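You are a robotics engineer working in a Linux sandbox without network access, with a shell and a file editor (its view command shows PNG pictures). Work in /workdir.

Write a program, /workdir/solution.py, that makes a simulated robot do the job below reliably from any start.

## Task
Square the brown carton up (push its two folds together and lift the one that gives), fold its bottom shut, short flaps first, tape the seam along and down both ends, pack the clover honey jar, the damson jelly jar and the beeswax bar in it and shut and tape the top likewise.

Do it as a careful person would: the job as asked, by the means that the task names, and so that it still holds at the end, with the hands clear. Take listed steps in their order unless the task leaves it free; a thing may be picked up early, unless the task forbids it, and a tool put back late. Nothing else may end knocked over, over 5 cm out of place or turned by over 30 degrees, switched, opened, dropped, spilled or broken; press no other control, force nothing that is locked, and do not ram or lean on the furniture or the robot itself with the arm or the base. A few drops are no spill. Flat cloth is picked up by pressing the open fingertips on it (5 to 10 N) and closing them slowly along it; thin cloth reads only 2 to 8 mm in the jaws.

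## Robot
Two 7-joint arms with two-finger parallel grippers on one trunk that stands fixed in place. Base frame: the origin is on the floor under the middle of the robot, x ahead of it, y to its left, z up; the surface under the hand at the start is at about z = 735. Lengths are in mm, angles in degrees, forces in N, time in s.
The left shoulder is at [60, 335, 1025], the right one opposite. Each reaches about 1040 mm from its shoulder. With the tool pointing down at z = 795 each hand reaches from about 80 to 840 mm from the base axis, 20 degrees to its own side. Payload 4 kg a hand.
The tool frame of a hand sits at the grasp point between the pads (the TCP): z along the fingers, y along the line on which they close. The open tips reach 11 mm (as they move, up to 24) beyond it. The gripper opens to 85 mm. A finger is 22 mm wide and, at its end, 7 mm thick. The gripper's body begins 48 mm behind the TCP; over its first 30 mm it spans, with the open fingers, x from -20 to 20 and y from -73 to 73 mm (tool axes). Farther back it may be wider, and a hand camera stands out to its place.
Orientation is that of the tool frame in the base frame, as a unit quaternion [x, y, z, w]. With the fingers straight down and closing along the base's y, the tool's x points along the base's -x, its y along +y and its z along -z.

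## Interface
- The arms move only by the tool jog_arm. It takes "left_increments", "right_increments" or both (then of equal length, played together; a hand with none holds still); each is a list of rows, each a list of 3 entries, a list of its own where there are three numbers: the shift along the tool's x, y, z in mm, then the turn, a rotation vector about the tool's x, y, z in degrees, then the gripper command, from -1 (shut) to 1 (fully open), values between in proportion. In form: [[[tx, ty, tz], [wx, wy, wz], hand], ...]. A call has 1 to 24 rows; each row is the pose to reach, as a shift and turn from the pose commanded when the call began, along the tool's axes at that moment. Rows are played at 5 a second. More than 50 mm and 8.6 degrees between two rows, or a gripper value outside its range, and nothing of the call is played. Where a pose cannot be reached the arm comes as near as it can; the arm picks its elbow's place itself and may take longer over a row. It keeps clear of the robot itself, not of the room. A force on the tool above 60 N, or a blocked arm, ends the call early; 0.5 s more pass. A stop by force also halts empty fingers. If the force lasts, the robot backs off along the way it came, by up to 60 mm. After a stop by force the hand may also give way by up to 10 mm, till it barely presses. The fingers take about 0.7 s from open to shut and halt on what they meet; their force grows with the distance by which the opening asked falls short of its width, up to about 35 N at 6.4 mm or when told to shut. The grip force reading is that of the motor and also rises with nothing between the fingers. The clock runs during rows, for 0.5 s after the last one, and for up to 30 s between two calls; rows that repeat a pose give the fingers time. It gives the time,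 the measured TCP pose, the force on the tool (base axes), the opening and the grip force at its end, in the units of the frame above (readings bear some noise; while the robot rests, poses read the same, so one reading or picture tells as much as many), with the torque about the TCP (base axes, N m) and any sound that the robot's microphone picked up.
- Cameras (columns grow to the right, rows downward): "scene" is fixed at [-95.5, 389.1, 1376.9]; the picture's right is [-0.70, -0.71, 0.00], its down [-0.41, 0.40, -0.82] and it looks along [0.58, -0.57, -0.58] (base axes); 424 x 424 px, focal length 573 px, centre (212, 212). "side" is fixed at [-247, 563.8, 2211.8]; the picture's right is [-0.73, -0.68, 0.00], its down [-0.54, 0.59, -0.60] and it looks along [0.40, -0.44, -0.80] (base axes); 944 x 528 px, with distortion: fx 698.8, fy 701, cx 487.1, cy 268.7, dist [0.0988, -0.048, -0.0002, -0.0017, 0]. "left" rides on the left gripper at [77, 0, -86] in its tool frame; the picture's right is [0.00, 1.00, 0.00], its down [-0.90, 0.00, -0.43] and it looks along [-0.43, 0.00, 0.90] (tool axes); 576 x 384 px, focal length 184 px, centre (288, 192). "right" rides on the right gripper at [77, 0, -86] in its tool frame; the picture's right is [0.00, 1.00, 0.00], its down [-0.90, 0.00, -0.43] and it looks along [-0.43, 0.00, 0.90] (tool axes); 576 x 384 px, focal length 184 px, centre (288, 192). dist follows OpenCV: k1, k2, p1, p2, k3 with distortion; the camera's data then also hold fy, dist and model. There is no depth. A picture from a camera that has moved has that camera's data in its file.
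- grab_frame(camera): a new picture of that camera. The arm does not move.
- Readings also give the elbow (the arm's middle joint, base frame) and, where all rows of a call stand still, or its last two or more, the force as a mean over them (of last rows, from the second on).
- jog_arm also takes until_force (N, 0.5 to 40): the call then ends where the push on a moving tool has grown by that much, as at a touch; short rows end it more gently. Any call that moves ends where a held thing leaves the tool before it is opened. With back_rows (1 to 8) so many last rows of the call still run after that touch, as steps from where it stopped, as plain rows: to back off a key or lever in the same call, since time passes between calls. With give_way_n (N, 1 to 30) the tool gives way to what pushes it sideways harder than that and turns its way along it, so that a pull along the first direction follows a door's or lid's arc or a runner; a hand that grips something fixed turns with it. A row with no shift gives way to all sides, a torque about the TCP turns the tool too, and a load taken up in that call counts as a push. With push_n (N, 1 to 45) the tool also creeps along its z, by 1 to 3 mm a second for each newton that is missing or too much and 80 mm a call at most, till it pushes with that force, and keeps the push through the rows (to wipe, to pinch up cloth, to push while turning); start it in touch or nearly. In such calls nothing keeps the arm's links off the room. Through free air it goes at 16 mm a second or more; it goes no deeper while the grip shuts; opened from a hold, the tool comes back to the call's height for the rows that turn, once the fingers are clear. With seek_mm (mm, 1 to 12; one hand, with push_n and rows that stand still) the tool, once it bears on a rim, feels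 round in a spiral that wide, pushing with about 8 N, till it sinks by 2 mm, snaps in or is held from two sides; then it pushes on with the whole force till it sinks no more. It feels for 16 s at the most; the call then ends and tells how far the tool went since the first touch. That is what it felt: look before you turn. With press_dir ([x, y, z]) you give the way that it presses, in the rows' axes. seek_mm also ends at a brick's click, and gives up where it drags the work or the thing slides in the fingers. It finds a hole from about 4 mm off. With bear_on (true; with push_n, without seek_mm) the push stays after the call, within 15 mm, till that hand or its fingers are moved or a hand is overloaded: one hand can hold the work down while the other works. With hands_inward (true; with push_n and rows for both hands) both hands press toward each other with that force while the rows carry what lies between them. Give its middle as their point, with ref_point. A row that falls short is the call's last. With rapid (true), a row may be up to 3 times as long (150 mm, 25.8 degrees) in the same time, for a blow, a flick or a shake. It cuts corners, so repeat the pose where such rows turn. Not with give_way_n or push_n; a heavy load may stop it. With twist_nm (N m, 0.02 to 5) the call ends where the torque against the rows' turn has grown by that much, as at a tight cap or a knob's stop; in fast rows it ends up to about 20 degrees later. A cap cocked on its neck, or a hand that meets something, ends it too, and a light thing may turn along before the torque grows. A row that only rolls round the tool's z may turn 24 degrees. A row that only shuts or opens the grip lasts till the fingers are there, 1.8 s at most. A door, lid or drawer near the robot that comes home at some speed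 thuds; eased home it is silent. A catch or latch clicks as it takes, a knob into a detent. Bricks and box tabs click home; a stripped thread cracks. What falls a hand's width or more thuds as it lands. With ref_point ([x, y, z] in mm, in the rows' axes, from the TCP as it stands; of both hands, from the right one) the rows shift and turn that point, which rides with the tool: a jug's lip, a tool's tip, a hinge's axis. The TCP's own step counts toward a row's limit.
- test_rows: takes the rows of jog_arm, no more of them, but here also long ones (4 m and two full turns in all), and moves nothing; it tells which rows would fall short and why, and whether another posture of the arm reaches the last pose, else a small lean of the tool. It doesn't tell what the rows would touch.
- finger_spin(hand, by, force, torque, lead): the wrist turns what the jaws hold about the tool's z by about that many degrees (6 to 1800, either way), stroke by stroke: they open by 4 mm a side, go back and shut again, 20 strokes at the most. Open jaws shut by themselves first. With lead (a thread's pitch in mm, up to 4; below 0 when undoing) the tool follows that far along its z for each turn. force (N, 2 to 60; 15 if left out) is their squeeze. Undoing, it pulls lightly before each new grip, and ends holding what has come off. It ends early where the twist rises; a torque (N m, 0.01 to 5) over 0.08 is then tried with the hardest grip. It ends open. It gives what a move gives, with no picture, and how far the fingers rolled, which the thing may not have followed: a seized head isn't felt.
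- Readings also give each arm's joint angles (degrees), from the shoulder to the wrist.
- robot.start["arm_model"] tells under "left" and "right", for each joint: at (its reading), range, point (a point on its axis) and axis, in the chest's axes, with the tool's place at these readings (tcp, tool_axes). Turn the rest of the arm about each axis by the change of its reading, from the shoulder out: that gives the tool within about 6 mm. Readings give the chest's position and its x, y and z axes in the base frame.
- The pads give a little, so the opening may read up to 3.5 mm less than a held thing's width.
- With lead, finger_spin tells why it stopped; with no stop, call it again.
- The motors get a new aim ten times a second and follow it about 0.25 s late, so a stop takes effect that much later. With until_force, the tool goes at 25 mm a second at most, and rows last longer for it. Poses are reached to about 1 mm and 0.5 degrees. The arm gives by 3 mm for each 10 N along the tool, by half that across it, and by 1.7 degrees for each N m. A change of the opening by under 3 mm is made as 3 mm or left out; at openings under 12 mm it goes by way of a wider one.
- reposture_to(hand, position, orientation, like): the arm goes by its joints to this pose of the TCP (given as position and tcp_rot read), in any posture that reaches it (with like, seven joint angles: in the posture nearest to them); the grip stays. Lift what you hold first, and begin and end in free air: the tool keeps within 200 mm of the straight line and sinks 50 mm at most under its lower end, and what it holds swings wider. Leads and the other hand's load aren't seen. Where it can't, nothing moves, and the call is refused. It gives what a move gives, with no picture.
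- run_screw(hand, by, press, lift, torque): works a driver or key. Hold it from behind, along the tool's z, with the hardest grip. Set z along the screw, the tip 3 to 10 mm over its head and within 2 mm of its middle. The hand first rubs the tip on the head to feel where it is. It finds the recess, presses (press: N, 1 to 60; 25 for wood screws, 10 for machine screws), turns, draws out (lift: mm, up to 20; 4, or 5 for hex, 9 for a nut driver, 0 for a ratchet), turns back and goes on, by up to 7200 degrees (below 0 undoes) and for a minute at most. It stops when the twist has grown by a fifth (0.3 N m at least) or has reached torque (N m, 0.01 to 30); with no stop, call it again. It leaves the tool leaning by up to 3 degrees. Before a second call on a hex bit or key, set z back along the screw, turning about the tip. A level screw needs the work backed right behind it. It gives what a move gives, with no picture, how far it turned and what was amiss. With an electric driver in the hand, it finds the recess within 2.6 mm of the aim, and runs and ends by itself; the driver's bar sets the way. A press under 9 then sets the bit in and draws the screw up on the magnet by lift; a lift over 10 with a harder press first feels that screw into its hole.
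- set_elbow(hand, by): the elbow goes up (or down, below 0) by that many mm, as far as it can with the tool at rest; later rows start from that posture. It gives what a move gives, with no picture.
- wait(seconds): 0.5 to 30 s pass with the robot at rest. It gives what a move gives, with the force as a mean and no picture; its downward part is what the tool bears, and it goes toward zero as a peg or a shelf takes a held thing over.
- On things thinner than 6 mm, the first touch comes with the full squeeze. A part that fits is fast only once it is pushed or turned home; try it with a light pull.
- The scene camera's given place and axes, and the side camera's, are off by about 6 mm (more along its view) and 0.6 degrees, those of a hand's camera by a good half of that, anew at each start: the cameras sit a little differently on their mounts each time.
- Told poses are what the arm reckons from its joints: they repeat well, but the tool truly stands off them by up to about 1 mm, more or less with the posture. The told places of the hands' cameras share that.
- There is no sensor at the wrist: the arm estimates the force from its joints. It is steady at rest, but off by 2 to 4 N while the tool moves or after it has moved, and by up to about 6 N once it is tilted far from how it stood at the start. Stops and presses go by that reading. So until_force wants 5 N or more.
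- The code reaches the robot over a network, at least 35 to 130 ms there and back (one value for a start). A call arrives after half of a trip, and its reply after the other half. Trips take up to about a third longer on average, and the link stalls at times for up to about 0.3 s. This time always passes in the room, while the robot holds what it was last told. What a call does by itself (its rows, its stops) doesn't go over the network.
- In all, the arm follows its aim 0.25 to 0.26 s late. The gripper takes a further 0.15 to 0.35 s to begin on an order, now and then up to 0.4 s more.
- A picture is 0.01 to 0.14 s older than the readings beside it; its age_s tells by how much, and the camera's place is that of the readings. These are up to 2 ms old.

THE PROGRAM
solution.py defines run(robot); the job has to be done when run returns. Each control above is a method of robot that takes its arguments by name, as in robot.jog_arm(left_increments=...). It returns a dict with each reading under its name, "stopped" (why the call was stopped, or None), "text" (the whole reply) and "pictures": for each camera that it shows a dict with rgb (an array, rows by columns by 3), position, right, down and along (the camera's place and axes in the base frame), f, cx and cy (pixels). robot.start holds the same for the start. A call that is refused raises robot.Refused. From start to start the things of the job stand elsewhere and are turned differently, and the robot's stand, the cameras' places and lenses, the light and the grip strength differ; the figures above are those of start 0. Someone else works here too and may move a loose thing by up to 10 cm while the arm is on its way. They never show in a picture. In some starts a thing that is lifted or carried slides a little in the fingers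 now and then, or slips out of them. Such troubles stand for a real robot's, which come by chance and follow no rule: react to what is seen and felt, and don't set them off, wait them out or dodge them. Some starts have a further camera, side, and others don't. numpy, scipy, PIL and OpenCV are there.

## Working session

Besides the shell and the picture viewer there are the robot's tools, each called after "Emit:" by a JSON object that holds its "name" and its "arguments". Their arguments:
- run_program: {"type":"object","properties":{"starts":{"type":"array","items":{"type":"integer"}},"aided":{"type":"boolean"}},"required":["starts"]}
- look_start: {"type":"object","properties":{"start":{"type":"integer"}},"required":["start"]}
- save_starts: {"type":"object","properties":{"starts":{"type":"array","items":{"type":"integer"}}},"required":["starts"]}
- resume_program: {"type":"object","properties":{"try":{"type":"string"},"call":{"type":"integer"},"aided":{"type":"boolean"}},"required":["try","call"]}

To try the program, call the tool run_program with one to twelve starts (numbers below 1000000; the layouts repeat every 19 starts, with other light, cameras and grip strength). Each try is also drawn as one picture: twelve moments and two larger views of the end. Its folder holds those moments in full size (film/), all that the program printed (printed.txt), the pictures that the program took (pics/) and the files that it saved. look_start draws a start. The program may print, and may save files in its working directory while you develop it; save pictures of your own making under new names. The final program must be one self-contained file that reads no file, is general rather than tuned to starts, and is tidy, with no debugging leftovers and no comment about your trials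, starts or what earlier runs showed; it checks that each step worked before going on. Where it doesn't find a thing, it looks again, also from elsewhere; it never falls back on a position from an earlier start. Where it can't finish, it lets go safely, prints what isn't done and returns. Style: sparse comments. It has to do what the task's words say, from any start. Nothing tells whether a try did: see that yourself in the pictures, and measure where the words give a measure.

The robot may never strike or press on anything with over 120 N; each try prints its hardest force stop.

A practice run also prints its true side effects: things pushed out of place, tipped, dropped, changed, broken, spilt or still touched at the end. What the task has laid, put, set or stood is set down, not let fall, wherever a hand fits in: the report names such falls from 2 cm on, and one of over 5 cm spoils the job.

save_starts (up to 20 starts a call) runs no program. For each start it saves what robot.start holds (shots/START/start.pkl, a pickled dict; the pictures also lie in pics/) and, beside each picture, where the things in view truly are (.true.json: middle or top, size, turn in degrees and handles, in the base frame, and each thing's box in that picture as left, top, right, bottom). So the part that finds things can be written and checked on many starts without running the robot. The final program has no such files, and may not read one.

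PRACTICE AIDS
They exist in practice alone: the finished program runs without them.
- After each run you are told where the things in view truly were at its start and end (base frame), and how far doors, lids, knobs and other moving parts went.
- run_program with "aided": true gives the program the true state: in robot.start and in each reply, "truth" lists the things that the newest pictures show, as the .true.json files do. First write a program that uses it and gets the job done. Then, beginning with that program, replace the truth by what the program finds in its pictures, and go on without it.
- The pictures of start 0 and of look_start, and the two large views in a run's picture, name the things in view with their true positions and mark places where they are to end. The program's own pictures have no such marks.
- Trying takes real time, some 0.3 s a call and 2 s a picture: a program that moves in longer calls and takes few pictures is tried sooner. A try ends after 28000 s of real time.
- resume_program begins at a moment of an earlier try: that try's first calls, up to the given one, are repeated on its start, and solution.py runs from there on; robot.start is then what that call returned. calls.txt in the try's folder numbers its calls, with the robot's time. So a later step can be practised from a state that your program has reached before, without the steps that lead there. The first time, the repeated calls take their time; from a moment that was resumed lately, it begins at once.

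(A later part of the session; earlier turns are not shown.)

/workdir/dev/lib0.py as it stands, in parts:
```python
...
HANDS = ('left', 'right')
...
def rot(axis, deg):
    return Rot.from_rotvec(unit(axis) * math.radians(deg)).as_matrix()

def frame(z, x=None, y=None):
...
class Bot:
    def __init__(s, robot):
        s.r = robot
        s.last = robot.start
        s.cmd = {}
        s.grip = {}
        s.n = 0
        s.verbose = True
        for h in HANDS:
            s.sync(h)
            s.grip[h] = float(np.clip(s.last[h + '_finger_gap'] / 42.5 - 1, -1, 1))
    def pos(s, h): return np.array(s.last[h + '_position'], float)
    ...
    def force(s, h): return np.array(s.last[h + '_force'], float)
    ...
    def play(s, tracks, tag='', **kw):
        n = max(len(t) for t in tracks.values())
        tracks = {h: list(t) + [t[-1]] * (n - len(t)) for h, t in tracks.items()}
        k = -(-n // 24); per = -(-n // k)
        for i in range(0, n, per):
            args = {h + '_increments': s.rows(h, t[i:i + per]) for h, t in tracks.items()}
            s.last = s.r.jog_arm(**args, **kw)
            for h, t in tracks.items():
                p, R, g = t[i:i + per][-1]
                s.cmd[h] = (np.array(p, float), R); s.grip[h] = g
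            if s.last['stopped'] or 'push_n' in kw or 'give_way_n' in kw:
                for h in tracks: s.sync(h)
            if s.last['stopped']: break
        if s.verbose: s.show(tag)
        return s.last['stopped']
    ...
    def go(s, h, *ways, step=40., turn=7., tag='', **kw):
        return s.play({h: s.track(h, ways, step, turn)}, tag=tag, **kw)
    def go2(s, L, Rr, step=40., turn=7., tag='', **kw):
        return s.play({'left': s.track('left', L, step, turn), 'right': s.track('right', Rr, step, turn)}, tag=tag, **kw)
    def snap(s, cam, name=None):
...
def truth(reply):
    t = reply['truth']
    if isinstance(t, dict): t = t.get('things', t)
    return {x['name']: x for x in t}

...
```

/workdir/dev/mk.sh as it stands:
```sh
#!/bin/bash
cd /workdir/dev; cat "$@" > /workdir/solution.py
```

```bash
cd /workdir/runs/002_start7; ls . film pics; head -60 printed.txt | cut -c1-400; cat calls.txt | head -30
python3 -c "
import cv2,numpy as np
a=cv2.imread('leaf0.png'); cv2.imwrite('/workdir/v/a.png',cv2.resize(a,None,fx=2.5,fy=2.5,interpolation=cv2.INTER_CUBIC)[::-1,::-1])
ims=[cv2.resize(cv2.imread(f'gun{i}.png'),None,fx=1.6,fy=1.6,interpolation=cv2.INTER_CUBIC) for i in range(6)]
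cv2.imwrite('/workdir/v/b.png',np.vstack([np.hstack(ims[0:2]),np.hstack(ims[2:4]),np.hstack(ims[4:6])]))
"
```

```text
.:
calls.txt
film
film.png
gun0.pkl
gun0.png
gun1.pkl
gun1.png
gun2.pkl
gun2.png
gun3.pkl
gun3.png
gun4.pkl
gun4.png
gun5.pkl
gun5.png
gun6.pkl
gun6.png
leaf0.pkl
leaf0.png
leaf1.pkl
leaf1.png
leaf2.pkl
leaf2.png
pics
printed.txt
solution.py

film:
00_0s.png
01_0s.png
02_5s.png
03_5s.png
04_10s.png
05_10s.png
06_16s.png
07_16s.png
08_22s.png
09_22s.png
10_23s.png
11_23s.png

pics:
000_left.json
000_left.png
000_right.json
000_right.png
000_scene.json
000_scene.png
000_side.json
000_side.png
002_right.json
002_right.png
004_right.json
004_right.png
007_right.json
007_right.png
010_right.json
010_right.png
013_right.json
013_right.png
015_right.json
015_right.png
017_right.json
017_right.png
020_right.json
020_right.png
022_right.json
022_right.png
025_right.json
025_right.png
<class 'list'> ['Refused', 'start']
{'name': 'red tape gun', 'centre': [444.0, -513.0, 764.0], 'size': [307.0, 125.0, 58.0], 'yaw': 5.0, 'tilt': 0, 'foot_top_z': [735.0, 793.0], 'handles': [[352.0, -538.0, 764.0]]}
dict_keys(['brown carton', 'clover honey jar', 'brown carton inside', 'damson jelly jar', 'beeswax bar', 'brown carton back top flap', 'brown carton back wall', 'brown carton back bottom flap', 'brown carton front top flap', 'brown carton left top flap', 'brown carton left wall', 'red tape gun', 'brown carton front bottom flap', 'brown carton left bottom flap', 'carton leaflet'])
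[ 696.7 -200.   956.6] [[-0.9  0.   0.5]
 [ 0.   1.   0. ]
 [-0.5  0.  -0.9]]
[leaf] t=2.0 
     l [ 424.6  177.3 1071.6] e [ 0.1  0.  -0.1] 0.0 F [-0.4  1.1  0. ] T [-0.18, -0.07, -0.03] gap 85.1 0.1 q [-6, 15, -37, 88, 9, 80, 148]
     r [ 696.8 -201.   957. ] e [-0.1  1.  -0.4] 0.4 F [ 0.9 -0.2  0.6] T [0.05, 0.25, 0.31] gap 85.1 0.0 q [-17, 49, -64, 82, 68, 60, 122]
clock: 2.0
left_position: [424.6, 177.3, 1071.6]
left_tcp_rot: [0.0, 1.0, 0.0, 0.0]
left_force: [-0.4, 1.1, 0.0]
left_torque: [-0.18, -0.07, -0.03]
left_finger_gap: 85.1
left_grip_force: 0.1
left_joint angles: [-5.6, 15.1, -37.0, 87.5, 9.2, 80.5, 148.0]
left_elbow: [165.0, 347.0, 1432.1]
right_position: [696.8, -201.0, 957.0]
right_tcp_rot: [0.002, 0.973, -0.002, 0.233]
right_force: [0.9, -0.2, 0.6]
right_torque: [0.05, 0.25, 0.31]
right_finger_gap: 85.1
right_grip_force: 0.0
right_joint angles: [-17.4, 49.2, -63.6, 81.8, 67.6, 60.0, 122.3]
right_elbow: [357.9, -432.0, 1304.0]
right joints allow a turn about the tool's z of: [360.0, -50.0]
chest position: [0.0, -0.0, 1024.6]
chest axes: [[1.0, 0.0, 0.0], [0.0, 1.0, 0.0], [0.0, 0.0, 1.0]] dict_keys(['stopped', 'text', 'clock', 'left_position', 'left_tcp_rot', 'left_force', 'left_torque', 'left_finger_gap', 'left_grip_force', 'left_joint angles', 'left_elbow', 'right_position', 'right_tcp_rot', 'right_force', 'right_torque', 'right_finger_gap', 'right_grip_force', 'right_joint angles', 'right_elbow', "right joints allow
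[ 696.7 -100.   956.6] [[-0.9  0.   0.5]
 [ 0.   1.   0. ]
 [-0.5  0.  -0.9]]
[leaf] t=3.4 
     l [ 424.7  177.3 1071.5] e [0. 0. 0.] 0.0 F [-0.6  1.3  0.1] T [-0.2, -0.09, -0.01] gap 85.1 0.0 q [-6, 15, -37, 87, 9, 80, 148]
     r [ 697.5 -101.   956.4] e [-0.8  1.   0.2] 0.4 F [ 2.  -1.2 -1.6] T [0.08, 0.24, 0.24] gap 85.1 0.1 q [-3, 52, -60, 74, 69, 65, 116]
[ 696.7 -300.   956.6] [[-0.9  0.   0.5]
 [ 0.   1.   0. ]
 [-0.5  0.  -0.9]]
[leaf] t=5.1 
     l [ 424.6  177.3 1071.5] e [0.1 0.  0. ] 0.1 F [-0.7  1.8 -0.2] T [-0.25, -0.09, -0.03] gap 85.1 0.0 q [-6, 15, -37, 87, 9, 80, 148]
     r [ 696.1 -300.2  957.2] e [ 0.6  0.2 -0.6] 0.2 F [ 1.9 -1.3 -1.3] T [0.06, 0.34, 0.18] gap 85.1 0.0 q [-31, 49, -67, 86, 66, 56, 131]
[] t=6.7 
     l [ 424.6  177.1 1071.6] e [ 0.1  0.2 -0.1] 0.0 F [-0.5  2.2 -0.2] T [-0.27, -0.1, -0.05] gap 85.1 0.0 q [-6, 15, -37, 87, 9, 80, 148]
     r [ 616.6 -300.6 1016.8] e [ 0.1  0.6 -0.2] 0.3 F [ 1.4 -0.6 -0.3] T [0.11, 0.33, 0.19] gap 85.1 0.0 q [-24, 51, -70, 60, 47, 95, 148]
[ 471.9 -510.6  855. ]
[gun] t=8.9 
     l [ 424.7  177.2 1071.6] e [ 0.   0.1 -0.1] 0.0 F [-0.5  2.   0. ] T [-0.3, -0.16, -0.03] gap 85.1 0.0 q [-6, 15, -37, 87, 9, 80, 148]
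     r [ 470.6 -510.8  854.9] e [1.3 0.2 0.1] 0.2 F [ 0.3  1.5 -0.2] T [-0.12, 0.19, 0.2] gap 85.1 0.0 q [-47, 62, -64, 78, 51, 96, 166]
[ 563.5 -502.5  815.4]
[gun] t=10.3 
     l [ 424.6  177.2 1071.6] e [ 0.1  0.1 -0.1] 0.0 F [-0.8  1.8  0. ] T [-0.28, -0.18, -0.03] gap 85.1 0.0 q [-6, 15, -37, 87, 9, 80, 148]
     r [ 563.8 -502.7  814.9] e [-0.3  0.2  0.5] 0.4 F [-0.9  0.3 -0.8] T [-0.03, 0.02, 0.19] gap 85.1 0.0 q [-43, 67, -65, 72, 57, 86, 166]
[ 447.6 -512.7  811.8]
[gun] t=11.8 
     l [ 424.6  177.  1071.5] e [0.1 0.3 0. ] 0.0 F [-1.5  1.3  0.3] T [-0.21, -0.32, 0.02] gap 85.1 0.0 q [-6, 15, -37, 87, 9, 80, 148]
     r [ 446.7 -513.4  812.6] e [ 0.9  0.7 -0.8] 0.3 F [ 1.6  2.1 -0.5] T [-0.17, 0.31, 0.19] gap 85.1 0.0 q [-56, 62, -67, 94, 56, 81, 160]
[ 577.1 -471.5  807. ]
[gun] t=13.5 
     l [ 424.4  177.2 1071.6] e [ 0.3  0.1 -0.1] 0.0 F [-1.9  0.8  1.1] T [-0.13, -0.3, 0.04] gap 85.1 0.0 q [-6, 15, -37, 88, 9, 80, 148]
     r [ 576.3 -472.1  807.3] e [ 0.8  0.6 -0.3] 0.4 F [-0.6  2.3  0.4] T [-0.27, -0.2, 0.21] gap 85.1 0.1 q [-18, 68, -48, 70, 69, 97, 142]
1 2.0 s jog_arm
2 2.1 s grab_frame
3 3.4 s jog_arm
4 3.5 s grab_frame
5 5.1 s jog_arm
6 5.2 s grab_frame
7 6.7 s jog_arm
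8 8.9 s jog_arm
9 9.0 s grab_frame
10 10.3 s jog_arm
11 10.4 s grab_frame
12 11.8 s jog_arm
13 11.9 s grab_frame
14 13.5 s jog_arm
15 13.6 s grab_frame
16 16.3 s jog_arm
17 16.4 s grab_frame
18 19.3 s jog_arm
19 19.4 s grab_frame
20 22.5 s jog_arm
21 22.6 s grab_frame
```

View /workdir/v/a.png

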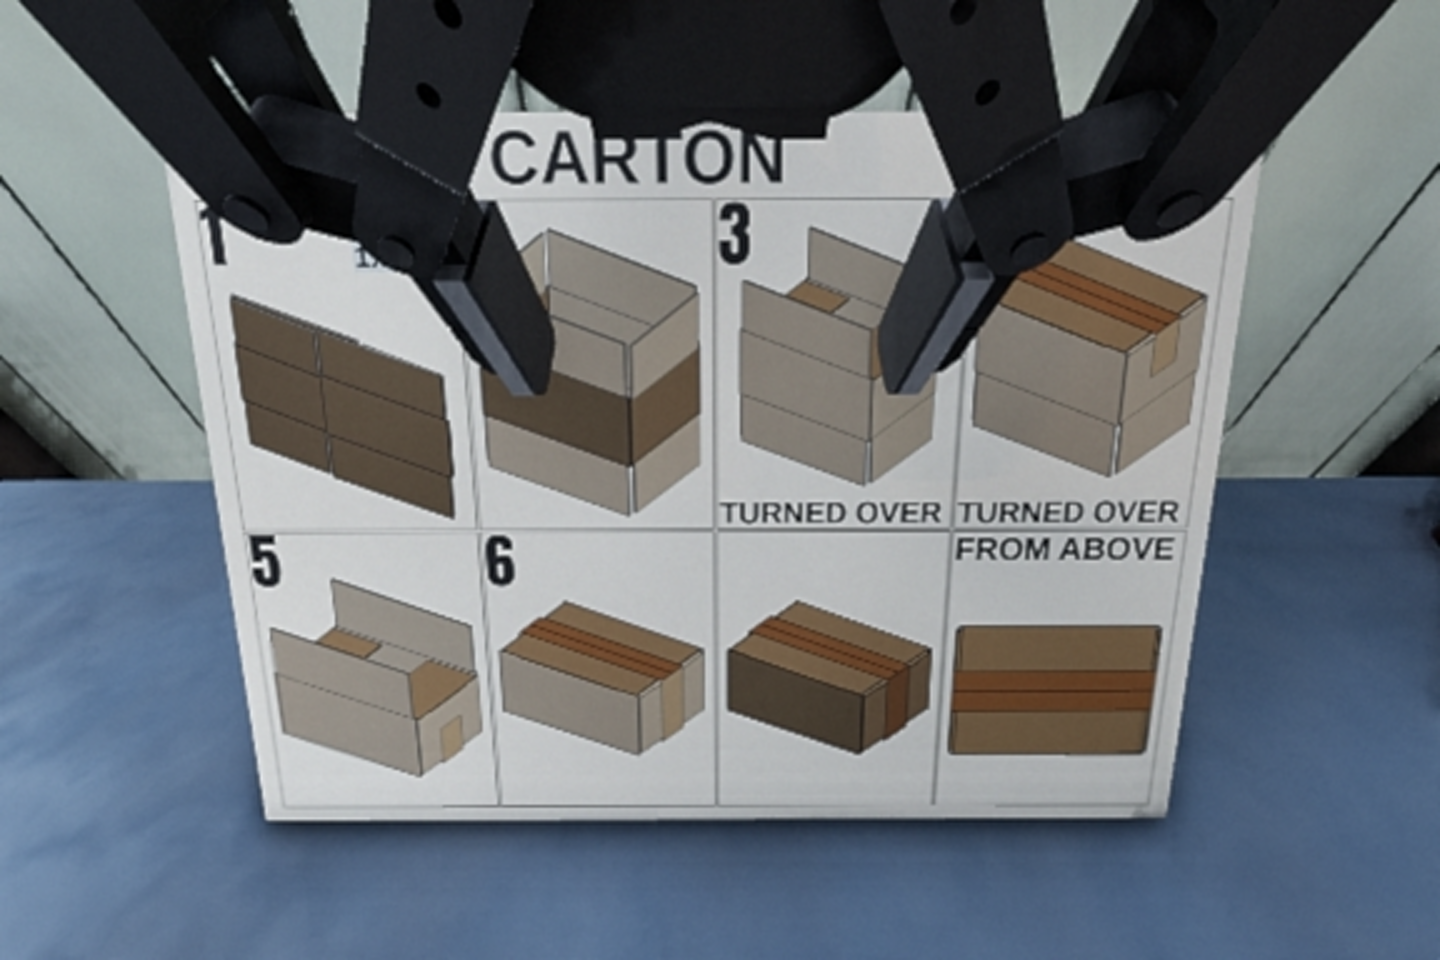

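View /workdir/v/b.png

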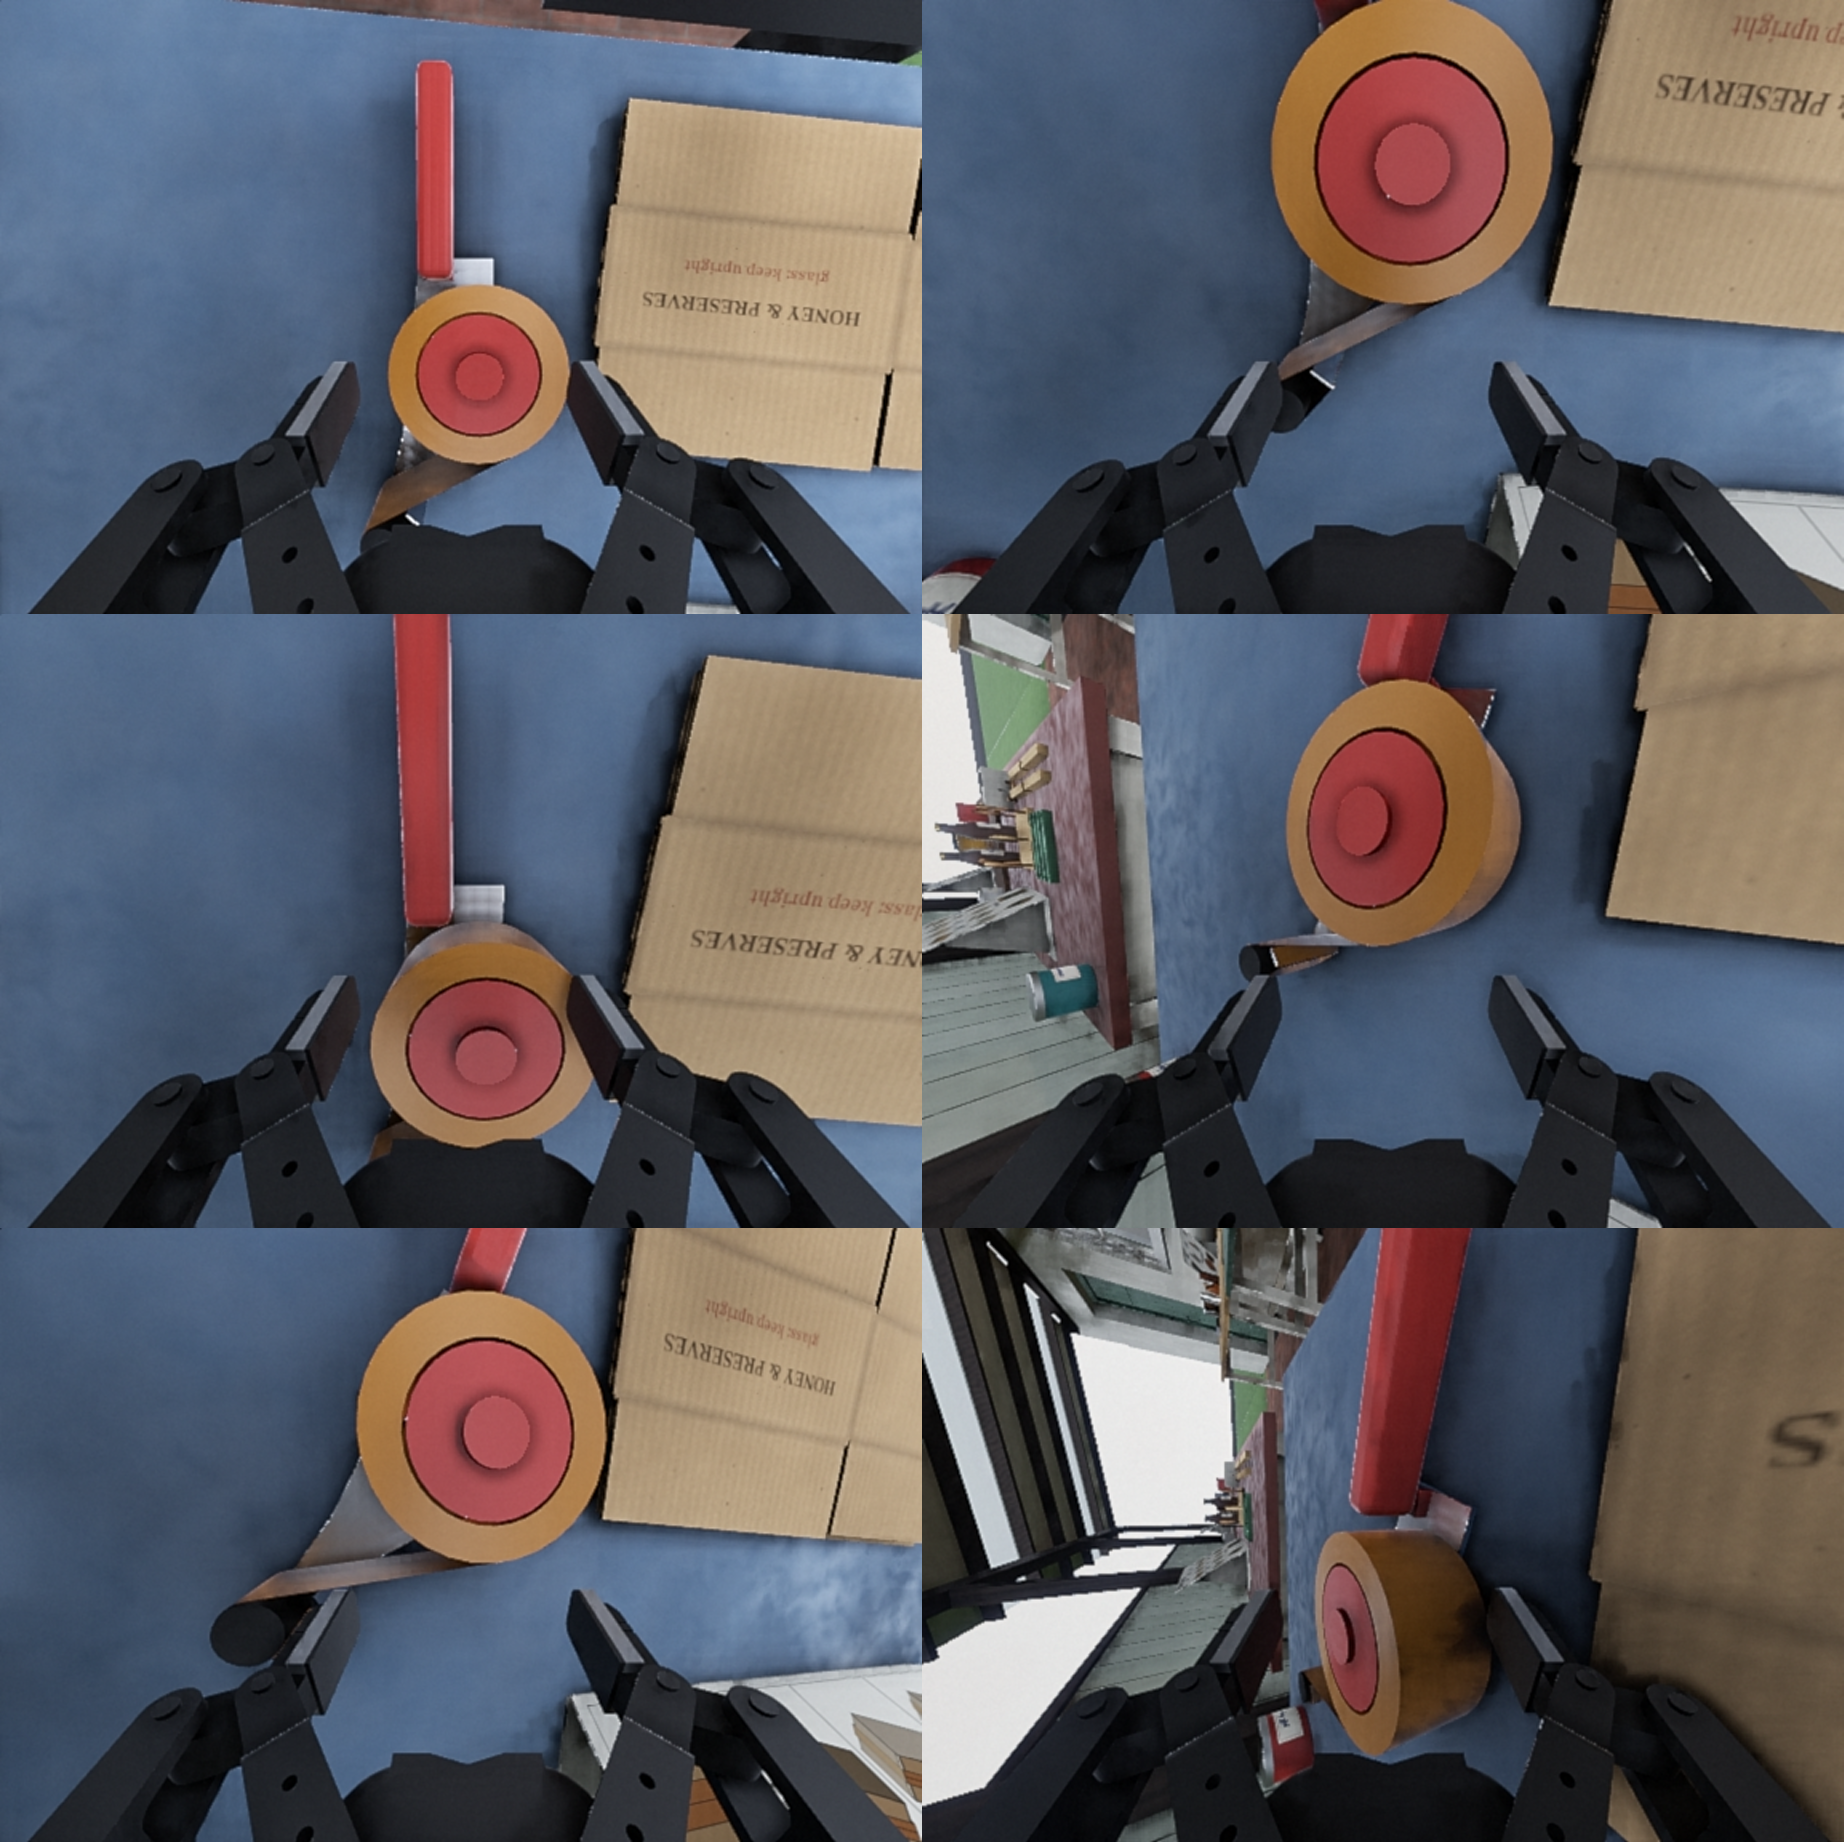

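```bash
cd /workdir/dev && cat > vt.py <<'EOF'
import numpy as np, cv2, pickle, json
from lib0 import *
def project(pic, P):
    d = np.asarray(P, float) - pic['position']
    x, y, z = d @ pic['right'], d @ pic['down'], d @ pic['along']
    x, y = x / z, y / z
    if 'dist' in pic:
        k1,k2,p1,p2,k3 = pic['dist']; r2 = x*x+y*y; f = 1+k1*r2+k2*r2**2+k3*r2**3
        x, y = x*f+2*p1*x*y+p2*(r2+2*x*x), y*f+p1*(r2+2*y*y)+2*p2*x*y
    return np.stack([pic['cx'] + pic['f'] * x, pic['cy'] + pic.get('fy', pic['f']) * y], -1) - 0.5
def ray(pic, uv):
    uv = np.asarray(uv, float) + .5
    return pic['along'] + ((uv[..., :1] - pic['cx']) / pic['f']) * pic['right'] + ((uv[..., 1:] - pic['cy']) / pic['f']) * pic['down']
def rect(pic, o, ux, uy, xr, yr, res=0.5, grid=20):
    xs = np.arange(xr[0], xr[1], res); ys = np.arange(yr[1], yr[0], -res)
    P = np.asarray(o,float) + xs[None, :, None] * ux + ys[:, None, None] * uy
    uv = project(pic, P).astype(np.float32)
    im = cv2.remap(np.ascontiguousarray(pic['rgb'][:, :, ::-1]), uv[..., 0], uv[..., 1], cv2.INTER_CUBIC)
    if grid:
        for x in range(int(np.ceil(xr[0]/grid))*grid, int(xr[1]), grid):
            cv2.putText(im, str(x), (int((x-xr[0])/res)-10, 10), 0, .35, (0,255,255), 1)
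            for y in range(int(np.ceil(yr[0]/grid))*grid, int(yr[1]), grid):
                cv2.circle(im, (int((x-xr[0])/res), int((yr[1]-y)/res)), 1, (0,255,0), -1)
        for y in range(int(np.ceil(yr[0]/grid))*grid, int(yr[1]), grid):
            cv2.putText(im, str(y), (0, int((yr[1]-y)/res)+4), 0, .35, (0,255,255), 1)
    return im
def load(p): return pickle.load(open(p,'rb'))
EOF
python3 -c "
from vt import *
g=np.array([444,-513,764.]); ux=rot(Z,5)@X; uy=rot(Z,5)@Y
R='/workdir/runs/002_start7/'
o=[]
for n,z in (('gun0',779),('gun1',788),('gun4',788),('gun0',737)):
    g[2]=z
    o.append(rect(load(R+n+'.pkl')['pic'],g,ux,uy,(-170,170),(-80,80),res=.4))
cv2.imwrite('/workdir/v/a.png',np.vstack([np.hstack(o[:2]),np.hstack(o[2:])]))
"
```

```text
(no output)
```

View /workdir/v/a.png

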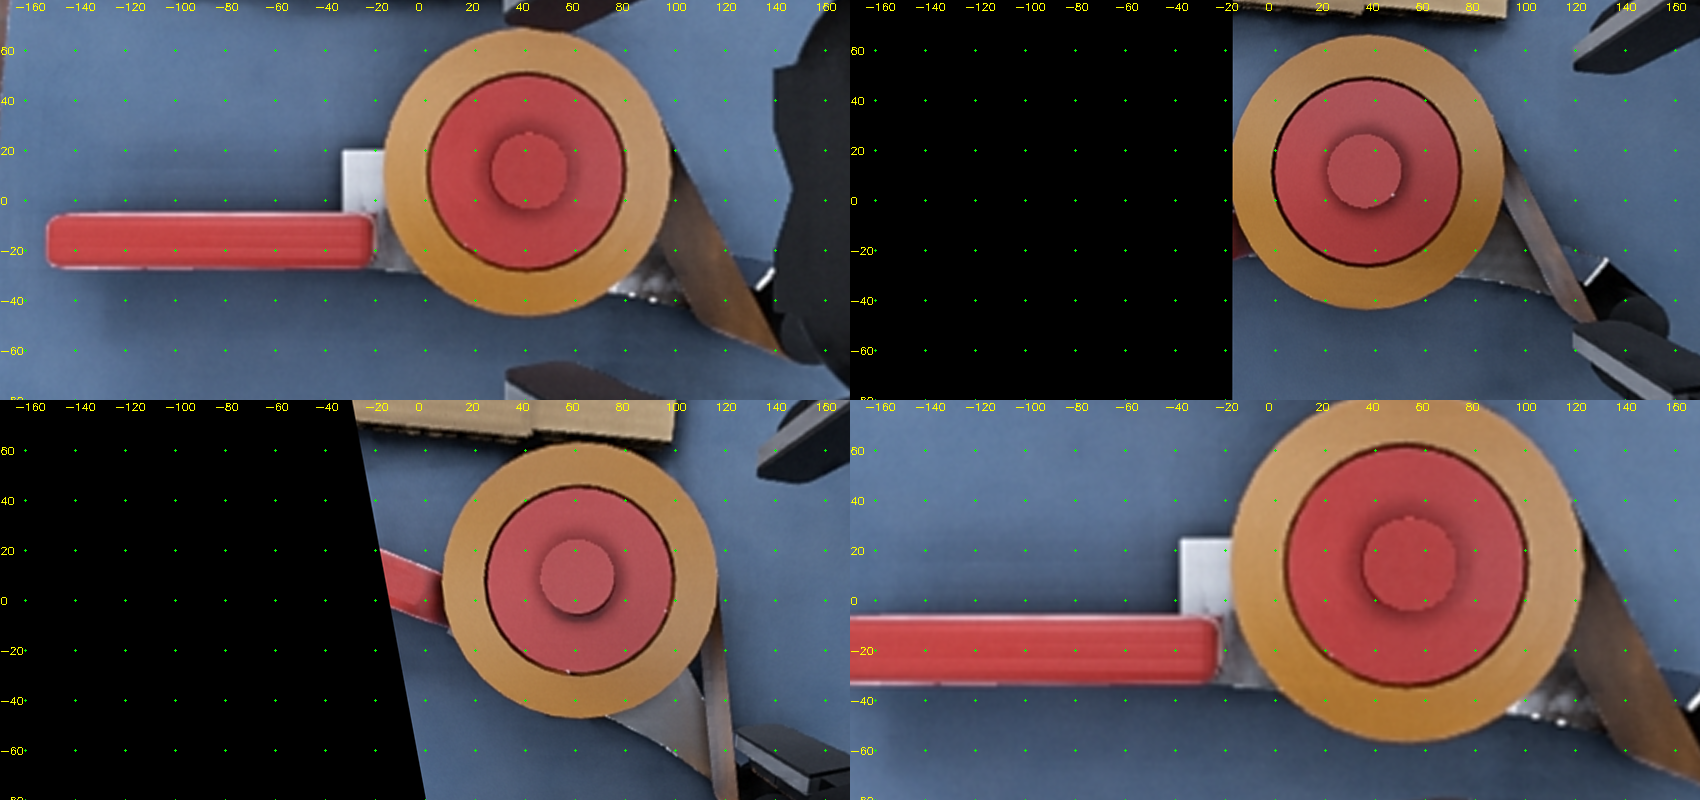

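```bash
cd /workdir/dev && python3 - <<'EOF'
s=open('lib0.py').read()
s=s.replace('''        for h in HANDS:
            print('    ', h[0]''','''        for h in (s.moved if hasattr(s,'moved') else HANDS):
            print('    ', h[0]''')
s=s.replace('''        n = max(len(t) for t in tracks.values())
''','''        n = max(len(t) for t in tracks.values()); s.moved = list(tracks)
''')
s=s.replace('''            if s.last['stopped']: break
''','''            extra = [l for l in s.last['text'].split('\\n') if not l.startswith(('clock','left_','right_','chest','left joints','right joints'))]
            if extra: print('    NOTE', extra)
            if s.last['stopped']: break
''')
s+='''
def state(b, cam='side', name=None):
    b.snap(cam, name)
    T = truth(b.shot)
    out = []
    for k, t in T.items():
        if k.startswith('brown carton') and 'now' in t: out.append(''.join(w[0] for w in k.split()[2:]) + f"={t['now']}")
    for k in ('brown carton', 'brown carton inside', 'red tape gun'):
        if k in T: out.append(f"| {k.split()[-1]} {T[k].get('centre', T[k].get('top'))} yaw {T[k]['yaw']} tilt {T[k].get('tilt')}")
    for k in T:
        if 'tape' in k and 'gun' not in k: out.append('| ' + str(T[k]))
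    print('  STATE', name or '', ' '.join(out))
    return T
'''
open('lib0.py','w').write(s)
EOF
cat > e2.py <<'EOF'
def run(robot):
    b = Bot(robot)
    T = truth(robot.start)
    c = np.array(T['brown carton']['centre']); c[2] = 735
    u = rot(Z, T['brown carton']['yaw']) @ X
    v = np.cross(Z, u)
    def P(a, bb, z): return c + a*u + bb*v + z*Z
    RL = frame(-Z*math.cos(.6) + u*math.sin(.6), x=-u)
    RR = frame(-Z*math.cos(.2) - u*math.sin(.2), x=-v)
    RL = frame(-Z*math.cos(.6) + u*math.sin(.6), x=-v)
    def tip(p, R): return p - R[:,2]*24
    b.go2([(tip(P(-125,0,120),RL), RL, -1)], [(tip(P(272,0,120),RR), RR, -1)], tag='above')
    b.go2([(tip(P(-125,0,20),RL),)], [(tip(P(272,0,20),RR),)])
    b.go('left', (tip(P(-125,0,-5),RL),), until_force=5, step=3, tag='touch')
    b.go('left', (b.pos('left')+[0,0,2],))
    b.go('right', (tip(P(272,0,-5),RR),), until_force=5, step=3, tag='touch')
    b.go('right', (b.pos('right')+[0,0,2],))
    b.go('left', (b.cmd['left'][0]+u*10,), step=4)
    state(b,'scene','s0')
    b.go('right', (b.cmd['right'][0]-u*30,), until_force=10, step=3, tag='push')
    T=state(b,'scene','s1')
    print(T['brown carton back wall'], T.get('brown carton right wall'))
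    p0 = b.cmd['right'][0]
    def arc(th): return p0 + u*146*(math.cos(math.radians(th))-1) + Z*146*math.sin(math.radians(th))
    for a,bb in ((0,10),(10,30),(30,60),(60,88)):
        b.go('right', *[(arc(t),) for t in np.linspace(a,bb,8)[1:]], tag=f'arc{bb}')
        state(b,'scene',f'arc{bb}')
    b.go('right', (b.cmd['right'][0]+u*60+Z*40,), step=5)
    state(b,'scene','rel')
    robot.wait(seconds=5)
    state(b,'scene','rel2')
EOF
./mk.sh lib0.py e2.py
cat > mont.py <<'EOF'
import sys, glob, cv2, numpy as np, os
run = sorted(glob.glob('/workdir/runs/*'))[-1] if sys.argv[1]=='-' else glob.glob('/workdir/runs/'+sys.argv[1]+'*')[0]
cols=int(sys.argv[2]); w=int(sys.argv[3])
fs=[]
for a in sys.argv[4:]: fs+=sorted(glob.glob(f'{run}/{a}.png'), key=(lambda f: f) if '/' in a else os.path.getmtime)
ims=[]
for f in fs:
    im=cv2.imread(f)
    if im.shape[1]==944: im=im[40:460,250:720]
    im=cv2.resize(im,(w,int(im.shape[0]*w/im.shape[1])),interpolation=cv2.INTER_CUBIC if w>im.shape[1] else cv2.INTER_AREA)
    cv2.putText(im,os.path.basename(f)[:-4],(4,16),0,.55,(0,255,255),2); ims.append(im)
rows=[]
for i in range(0,len(ims),cols):
    r=ims[i:i+cols]; h=max(x.shape[0] for x in r)
    r=[np.pad(x,((0,h-x.shape[0]),(0,0),(0,0))) for x in r]; r+= [np.zeros_like(r[0])]*(cols-len(r))
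    rows.append(np.hstack(r))
cv2.imwrite('/workdir/v/a.png',np.vstack(rows)); print(run,len(ims))
EOF
```

```text
(no output)
```

Emit:
{"name": "run_program", "arguments": {"starts": [7], "aided": true}}

```text
start 7: the program ran to its end; ended at 32 s after 22 calls; force stops 0; side effects: porch carton left is still touched; picture: runs/003_start7/film.png
truly, at the start (base frame, mm): brown carton middle [412.0, -151.0, 737.0], turned -90.0 degrees; clover honey jar middle [482.0, 173.0, 768.0], turned -95.0 degrees; brown carton inside top [367.0, -151.0, 813.0], turned -90.0 degrees; damson jelly jar middle [558.0, 68.0, 768.0], turned 1.0 degrees; beeswax bar middle [346.0, 61.0, 747.0], turned 84.0 degrees; brown carton back top flap middle [500.0, -302.0, 746.0], turned to 0.0 degrees (shut 90.0, open 0.0); brown carton back wall middle [411.0, -301.0, 746.0], turned to 178.0 degrees (shut 90.0, open 0.0); brown carton back bottom flap middle [322.0, -300.0, 746.0], turned to 0.0 degrees (shut 90.0, open 0.0); brown carton front top flap middle [501.0, -152.0, 737.0], turned to 0.0 degrees (shut 90.0, open 0.0); brown carton left top flap middle [497.0, -117.0, 743.0], turned to 0.0 degrees (shut 90.0, open 0.0); brown carton left wall middle [412.0, -116.0, 743.0], turned to 2.0 degrees (shut 90.0, open 0.0); red tape gun middle [444.0, -513.0, 764.0], turned 5.0 degrees; brown carton front bottom flap middle [323.0, -150.0, 737.0], turned to 0.0 degrees (shut 90.0, open 0.0); brown carton left bottom flap middle [327.0, -115.0, 743.0], turned to 0.0 degrees (shut 90.0, open 0.0); carton leaflet middle [759.0, -200.0, 868.0], turned -90.0 degrees
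truly, at the end (base frame, mm): brown carton middle [412.0, -141.0, 737.0], turned -91.0 degrees; clover honey jar middle [482.0, 173.0, 768.0], turned -95.0 degrees; brown carton inside top [367.0, -141.0, 813.0], turned -91.0 degrees; damson jelly jar middle [558.0, 68.0, 768.0], turned 1.0 degrees; beeswax bar middle [346.0, 61.0, 747.0], turned 84.0 degrees; brown carton left wall middle [412.0, -106.0, 743.0], turned to 2.0 degrees (shut 90.0, open 0.0); brown carton left bottom flap middle [327.0, -105.0, 743.0], turned to 0.0 degrees (shut 90.0, open 0.0); brown carton left top flap middle [497.0, -107.0, 743.0], turned to 0.0 degrees (shut 90.0, open 0.0); brown carton front bottom flap middle [323.0, -140.0, 737.0], turned to 0.0 degrees (shut 90.0, open 0.0); brown carton front top flap middle [501.0, -142.0, 737.0], turned to 0.0 degrees (shut 90.0, open 0.0); brown carton back wall middle [410.0, -291.0, 746.0], turned to 178.0 degrees (shut 90.0, open 0.0); brown carton back top flap middle [499.0, -292.0, 746.0], turned to 0.0 degrees (shut 90.0, open 0.0); brown carton back bottom flap middle [322.0, -290.0, 746.0], turned to 0.0 degrees (shut 90.0, open 0.0); red tape gun middle [444.0, -513.0, 764.0], turned 5.0 degrees; carton leaflet middle [759.0, -200.0, 868.0], turned -90.0 degrees
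truly, parts that move: brown carton back top flap turns from 90 (shut) to 0 (open) degrees: 0 at the start, 0 to 0 on the way, 0 at the end; brown carton back wall turns from 90 (shut) to 0 (open) degrees: 178 at the start, 178 to 178 on the way, 178 at the end; brown carton back bottom flap turns from 90 (shut) to 0 (open) degrees: 0 at the start, 0 to 0 on the way, 0 at the end; brown carton front top flap turns from 90 (shut) to 0 (open) degrees: 0 at the start, 0 to 0 on the way, 0 at the end; brown carton left top flap turns from 90 (shut) to 0 (open) degrees: 0 at the start, 0 to 0 on the way, 0 at the end; brown carton left wall turns from 90 (shut) to 0 (open) degrees: 2 at the start, 2 to 2 on the way, 2 at the end; brown carton front bottom flap turns from 90 (shut) to 0 (open) degrees: 0 at the start, 0 to 0 on the way, 0 at the end; brown carton left bottom flap turns from 90 (shut) to 0 (open) degrees: 0 at the start, 0 to 0 on the way, 0 at the end
tf=0.0 bw=178.0 btf=0.0 fbf=0.0 ftf=0.0 bbf=0.0 | carton [412.0, -141.0, 737.0] yaw -91.0 tilt 0 | inside [367.0, -141.0, 813.0] yaw -91.0 tilt None | gun [444.0, -513.0, 764.0] yaw 5.0 tilt 0
{'name': 'brown carton back wall', 'centre': [410.0, -291.0, 746.0], 'moves': 'turns', 'axis': [-1.0, 0.01, 0.0], 'pivot': [409.0, -401.0, 744.0], 'now': 178.0, 'shut_open': [90.0, 0.0]} None
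[arc10] t=15.4 
     r [ 411.3 -414.   786.7] e [-0.1  0.3  0.5] 0.9 F [ 0.3 -0.1 -2.5] T [0.16, 0.12, -0.08] gap 0.0 21.0 q [-65, 62, -72, 117, 60, 55, 143]
  STATE arc10 lw=2.0 lbf=0.0 ltf=0.0 bw=178.0 fbf=0.0 ftf=0.0 btf=0.0 bbf=0.0 | carton [412.0, -141.0, 737.0] yaw -91.0 tilt 0 | inside [367.0, -141.0, 813.0] yaw -91.0 tilt None | gun [444.0, -513.0, 764.0] yaw 5.0 tilt 0
[arc30] t=17.6 
     r [ 411.3 -397.8  834.3] e [-0.1  1.5  0.5] 0.8 F [ 0.4  0.  -0.2] T [0.08, 0.18, 0.13] gap 0.0 20.5 q [-66, 57, -78, 116, 54, 59, 143]
  STATE arc30 lw=2.0 lbf=0.0 ltf=0.0 bw=178.0 fbf=0.0 ftf=0.0 btf=0.0 bbf=0.0 | carton [412.0, -141.0, 737.0] yaw -91.0 tilt 0 | inside [367.0, -141.0, 813.0] yaw -91.0 tilt None | gun [444.0, -513.0, 764.0] yaw 5.0 tilt 0
[arc60] t=19.8 
     r [ 411.4 -344.4  888.1] e [-0.2  1.5  0.1] 0.7 F [ 0.8 -2.1 -0.9] T [0.34, 0.34, 0.16] gap 0.0 20.6 q [-62, 51, -84, 115, 46, 62, 139]
  STATE arc60 lw=2.0 lbf=0.0 ltf=0.0 bw=178.0 fbf=0.0 ftf=0.0 btf=0.0 bbf=0.0 | carton [412.0, -141.0, 737.0] yaw -91.0 tilt 0 | inside [367.0, -141.0, 813.0] yaw -91.0 tilt None | gun [444.0, -513.0, 764.0] yaw 5.0 tilt 0
[arc88] t=21.9 
     r [ 410.2 -277.1  908.6] e [ 1.   2.1 -0.9] 0.7 F [ 1.6 -0.6 -2.4] T [0.31, 0.3, 0.24] gap 0.0 20.5 q [-53, 46, -84, 115, 43, 60, 131]
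  STATE arc88 lw=2.0 lbf=0.0 ltf=0.0 fbf=0.0 ftf=0.0 bw=178.0 bbf=0.0 btf=0.0 | carton [412.0, -141.0, 737.0] yaw -91.0 tilt 0 | inside [367.0, -141.0, 813.0] yaw -91.0 tilt None | gun [444.0, -513.0, 764.0] yaw 5.0 tilt 0
[] t=25.6 
     r [ 411.  -337.7  948.1] e [ 0.2  2.7 -0.4] 0.9 F [-0.9 -0.1 -0.5] T [0.07, 0.23, 0.04] gap 0.0 20.4 q [-64, 47, -91, 110, 39, 70, 141]
  STATE rel lw=2.0 lbf=0.0 ltf=0.0 fbf=0.0 ftf=0.0 bw=178.0 btf=0.0 bbf=0.0 | carton [412.0, -141.0, 737.0] yaw -91.0 tilt 0 | inside [367.0, -141.0, 813.0] yaw -91.0 tilt None | gun [444.0, -513.0, 764.0] yaw 5.0 tilt 0
  STATE rel2 lw=2.0 lbf=0.0 ltf=0.0 fbf=0.0 ftf=0.0 bw=178.0 btf=0.0 bbf=0.0 | carton [412.0, -141.0, 737.0] yaw -91.0 tilt 0 | inside [367.0, -141.0, 813.0] yaw -91.0 tilt None | gun [444.0, -513.0, 764.0] yaw 5.0 tilt 0
```

```bash
cd /workdir/dev; head -32 ../runs/003*/printed.txt | cut -c1-200; python3 mont.py - 3 560 s0 s1 arc10
```

```text
[above] t=2.0 
     l [412.5 -12.8 875.1] e [-0.5  0.4 -0.3] 0.2 F [-3.6  3.3  0.8] T [-0.34, -0.38, 0.35] gap 0.0 20.2 q [-7, 40, -48, 114, -3, 18, 154]
     r [ 411.7 -427.8  878.4] e [0.3 0.  0.1] 0.2 F [ 0.8 -1.  -1.4] T [0.26, 0.29, 0.19] gap 0.0 20.8 q [-71, 55, -83, 111, 48, 67, 151]
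[] t=3.4 
     l [411.7 -12.6 774.6] e [0.3 0.2 0.2] 0.3 F [-3.3  5.1  2.1] T [-0.39, -0.52, 0.36] gap 0.0 20.1 q [-3, 53, -42, 117, 3, 4, 156]
     r [ 411.6 -427.6  778.6] e [ 0.4 -0.2 -0.1] 0.1 F [-0.6  0.9 -0.6] T [-0.21, 0.02, 0.19] gap 0.0 20.1 q [-67, 63, -72, 116, 62, 56, 144]
    NOTE ["stopped in row 8 (left hand): the force on the tool changed by as much as was asked; the commanded pose now lies on the row's line, as far along as the tool got"]
[touch] t=5.6 STOP stopped in row 8 (left hand): the force on the tool changed by as much as was asked; the commanded pose now lies on the row's line, as far along as the tool got
     l [411.5 -12.5 756.8] e [0. 0. 0.] 0.0 F [-2.9  4.3  2.5] T [-0.23, -0.28, 0.32] gap 0.0 20.2 q [-2, 56, -40, 117, 4, 2, 156]
[] t=6.5 
     l [411.7 -12.9 758.9] e [-0.2  0.4 -0.1] 0.0 F [-1.9  3.3  0.4] T [-0.21, -0.19, 0.21] gap 0.0 20.4 q [-2, 55, -40, 117, 4, 2, 156]
    NOTE ["stopped in row 9 (right hand): the force on the tool changed by as much as was asked; the commanded pose now lies on the row's line, as far along as the tool got"]
[touch] t=8.9 STOP stopped in row 9 (right hand): the force on the tool changed by as much as was asked; the commanded pose now lies on the row's line, as far along as the tool got
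     r [ 411.9 -428.3  759.1] e [0. 0. 0.] 0.0 F [-0.9 -2.   0.7] T [0.43, 0.17, 0.15] gap 0.0 21.1 q [-66, 65, -69, 117, 64, 54, 143]
[] t=9.8 
     r [ 411.9 -428.2  761.2] e [ 0.  -0.1 -0.1] 0.1 F [-1.2 -1.5  0.2] T [0.3, -0.09, 0.07] gap 0.0 20.7 q [-66, 65, -69, 117, 64, 54, 143]
[] t=11.0 
     l [411.8 -22.6 758.8] e [-0.3  0.1  0. ] 0.1 F [-3.5  4.2  0.5] T [-0.45, -0.51, 0.4] gap 0.0 19.8 q [0, 55, -40, 116, 4, 2, 155]
  STATE s0 lw=2.0 lbf=0.0 ltf=0.0 bw=178.0 btf=0.0 bbf=0.0 fbf=0.0 ftf=0.0 | carton [412.0, -151.0, 737.0] yaw -90.0 tilt 0 | inside [367.0, -151.0, 813.0] yaw -90.0 tilt None | gun [444.0, -513.0, 76
    NOTE ["stopped in row 8 (right hand): the force on the tool changed by as much as was asked; the commanded pose now lies on the row's line, as far along as the tool got"]
[push] t=13.3 STOP stopped in row 8 (right hand): the force on the tool changed by as much as was asked; the commanded pose now lies on the row's line, as far along as the tool got
     r [ 411.2 -415.9  761.8] e [0. 0. 0.] 0.0 F [ 1.4 -1.6 -2.8] T [0.37, 0.38, 0.21] gap 0.0 19.9 q [-64, 64, -69, 118, 65, 53, 140]
  STATE s1 lw=2.0 lbf=0.0 ltf=0.0 bw=178.0 btf=0.0 fbf=0.0 ftf=0.0 bbf=0.0 | carton [412.0, -141.0, 737.0] yaw -91.0 tilt 0 | inside [367.0, -141.0, 813.0] yaw -91.0 tilt None | gun [444.0, -513.0, 76
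{'name': 'brown carton back wall', 'centre': [410.0, -291.0, 746.0], 'moves': 'turns', 'axis': [-1.0, 0.01, 0.0], 'pivot': [409.0, -401.0, 744.0], 'now': 178.0, 'shut_open': [90.0, 0.0]} None
[arc10] t=15.4 
     r [ 411.3 -414.   786.7] e [-0.1  0.3  0.5] 0.9 F [ 0.3 -0.1 -2.5] T [0.16, 0.12, -0.08] gap 0.0 21.0 q [-65, 62, -72, 117, 60, 55, 143]
  STATE arc10 lw=2.0 lbf=0.0 ltf=0.0 bw=178.0 fbf=0.0 ftf=0.0 btf=0.0 bbf=0.0 | carton [412.0, -141.0, 737.0] yaw -91.0 tilt 0 | inside [367.0, -141.0, 813.0] yaw -91.0 tilt None | gun [444.0, -513.0,
[arc30] t=17.6 
     r [ 411.3 -397.8  834.3] e [-0.1  1.5  0.5] 0.8 F [ 0.4  0.  -0.2] T [0.08, 0.18, 0.13] gap 0.0 20.5 q [-66, 57, -78, 116, 54, 59, 143]
  STATE arc30 lw=2.0 lbf=0.0 ltf=0.0 bw=178.0 fbf=0.0 ftf=0.0 btf=0.0 bbf=0.0 | carton [412.0, -141.0, 737.0] yaw -91.0 tilt 0 | inside [367.0, -141.0, 813.0] yaw -91.0 tilt None | gun [444.0, -513.0,
[arc60] t=19.8 
     r [ 411.4 -344.4  888.1] e [-0.2  1.5  0.1] 0.7 F [ 0.8 -2.1 -0.9] T [0.34, 0.34, 0.16] gap 0.0 20.6 q [-62, 51, -84, 115, 46, 62, 139]
/workdir/runs/003_start7 3
```

View /workdir/v/a.png

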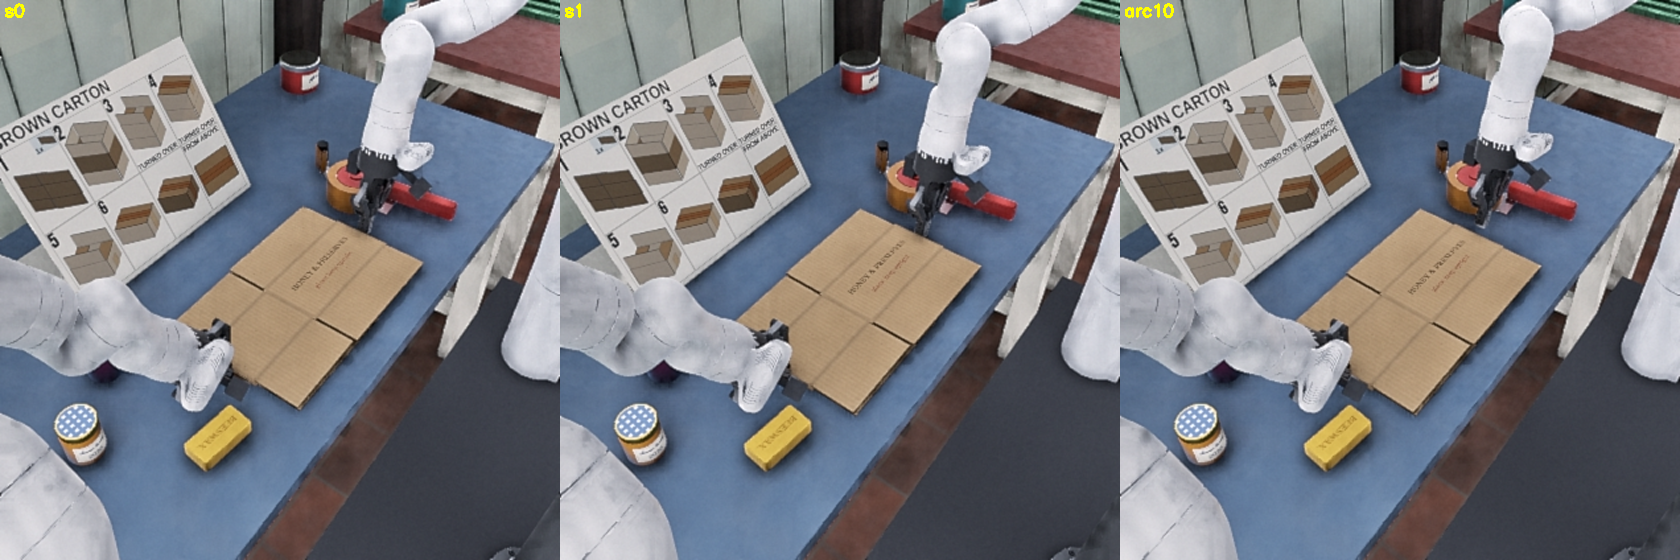

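```bash
cd /workdir/dev; cat ../runs/003*/calls.txt | head -12; cat > e2b.py <<'EOF'
def run(robot):
    b = Bot(robot)
    u = -Y
    p0 = b.cmd['right'][0]
    b.go('right', (p0-u*5,), step=1, tag='pre')
    print(b.force('left'))
    state(b,'scene','s1')
    def arc(th): return p0 + u*(146*(math.cos(math.radians(th))-1)-5) + Z*146*math.sin(math.radians(th))
    for a,bb in ((0,5),(5,10),(10,30),(30,60),(60,88)):
        b.go('right', *[(arc(t),) for t in np.linspace(a,bb,8)[1:]], tag=f'arc{bb}')
        state(b,'scene',f'arc{bb}')
    b.go('right', (b.cmd['right'][0]+u*60+Z*40,), step=5)
    state(b,'scene','rel')
    robot.wait(seconds=5)
    state(b,'scene','rel2')
EOF
./mk.sh lib0.py e2b.py
```

```text
1 2.0 s jog_arm
2 3.4 s jog_arm
3 5.6 s jog_arm
4 6.5 s jog_arm
5 8.9 s jog_arm
6 9.8 s jog_arm
7 11.0 s jog_arm
8 11.1 s grab_frame
9 13.3 s jog_arm
10 13.4 s grab_frame
11 15.4 s jog_arm
12 15.6 s grab_frame
```

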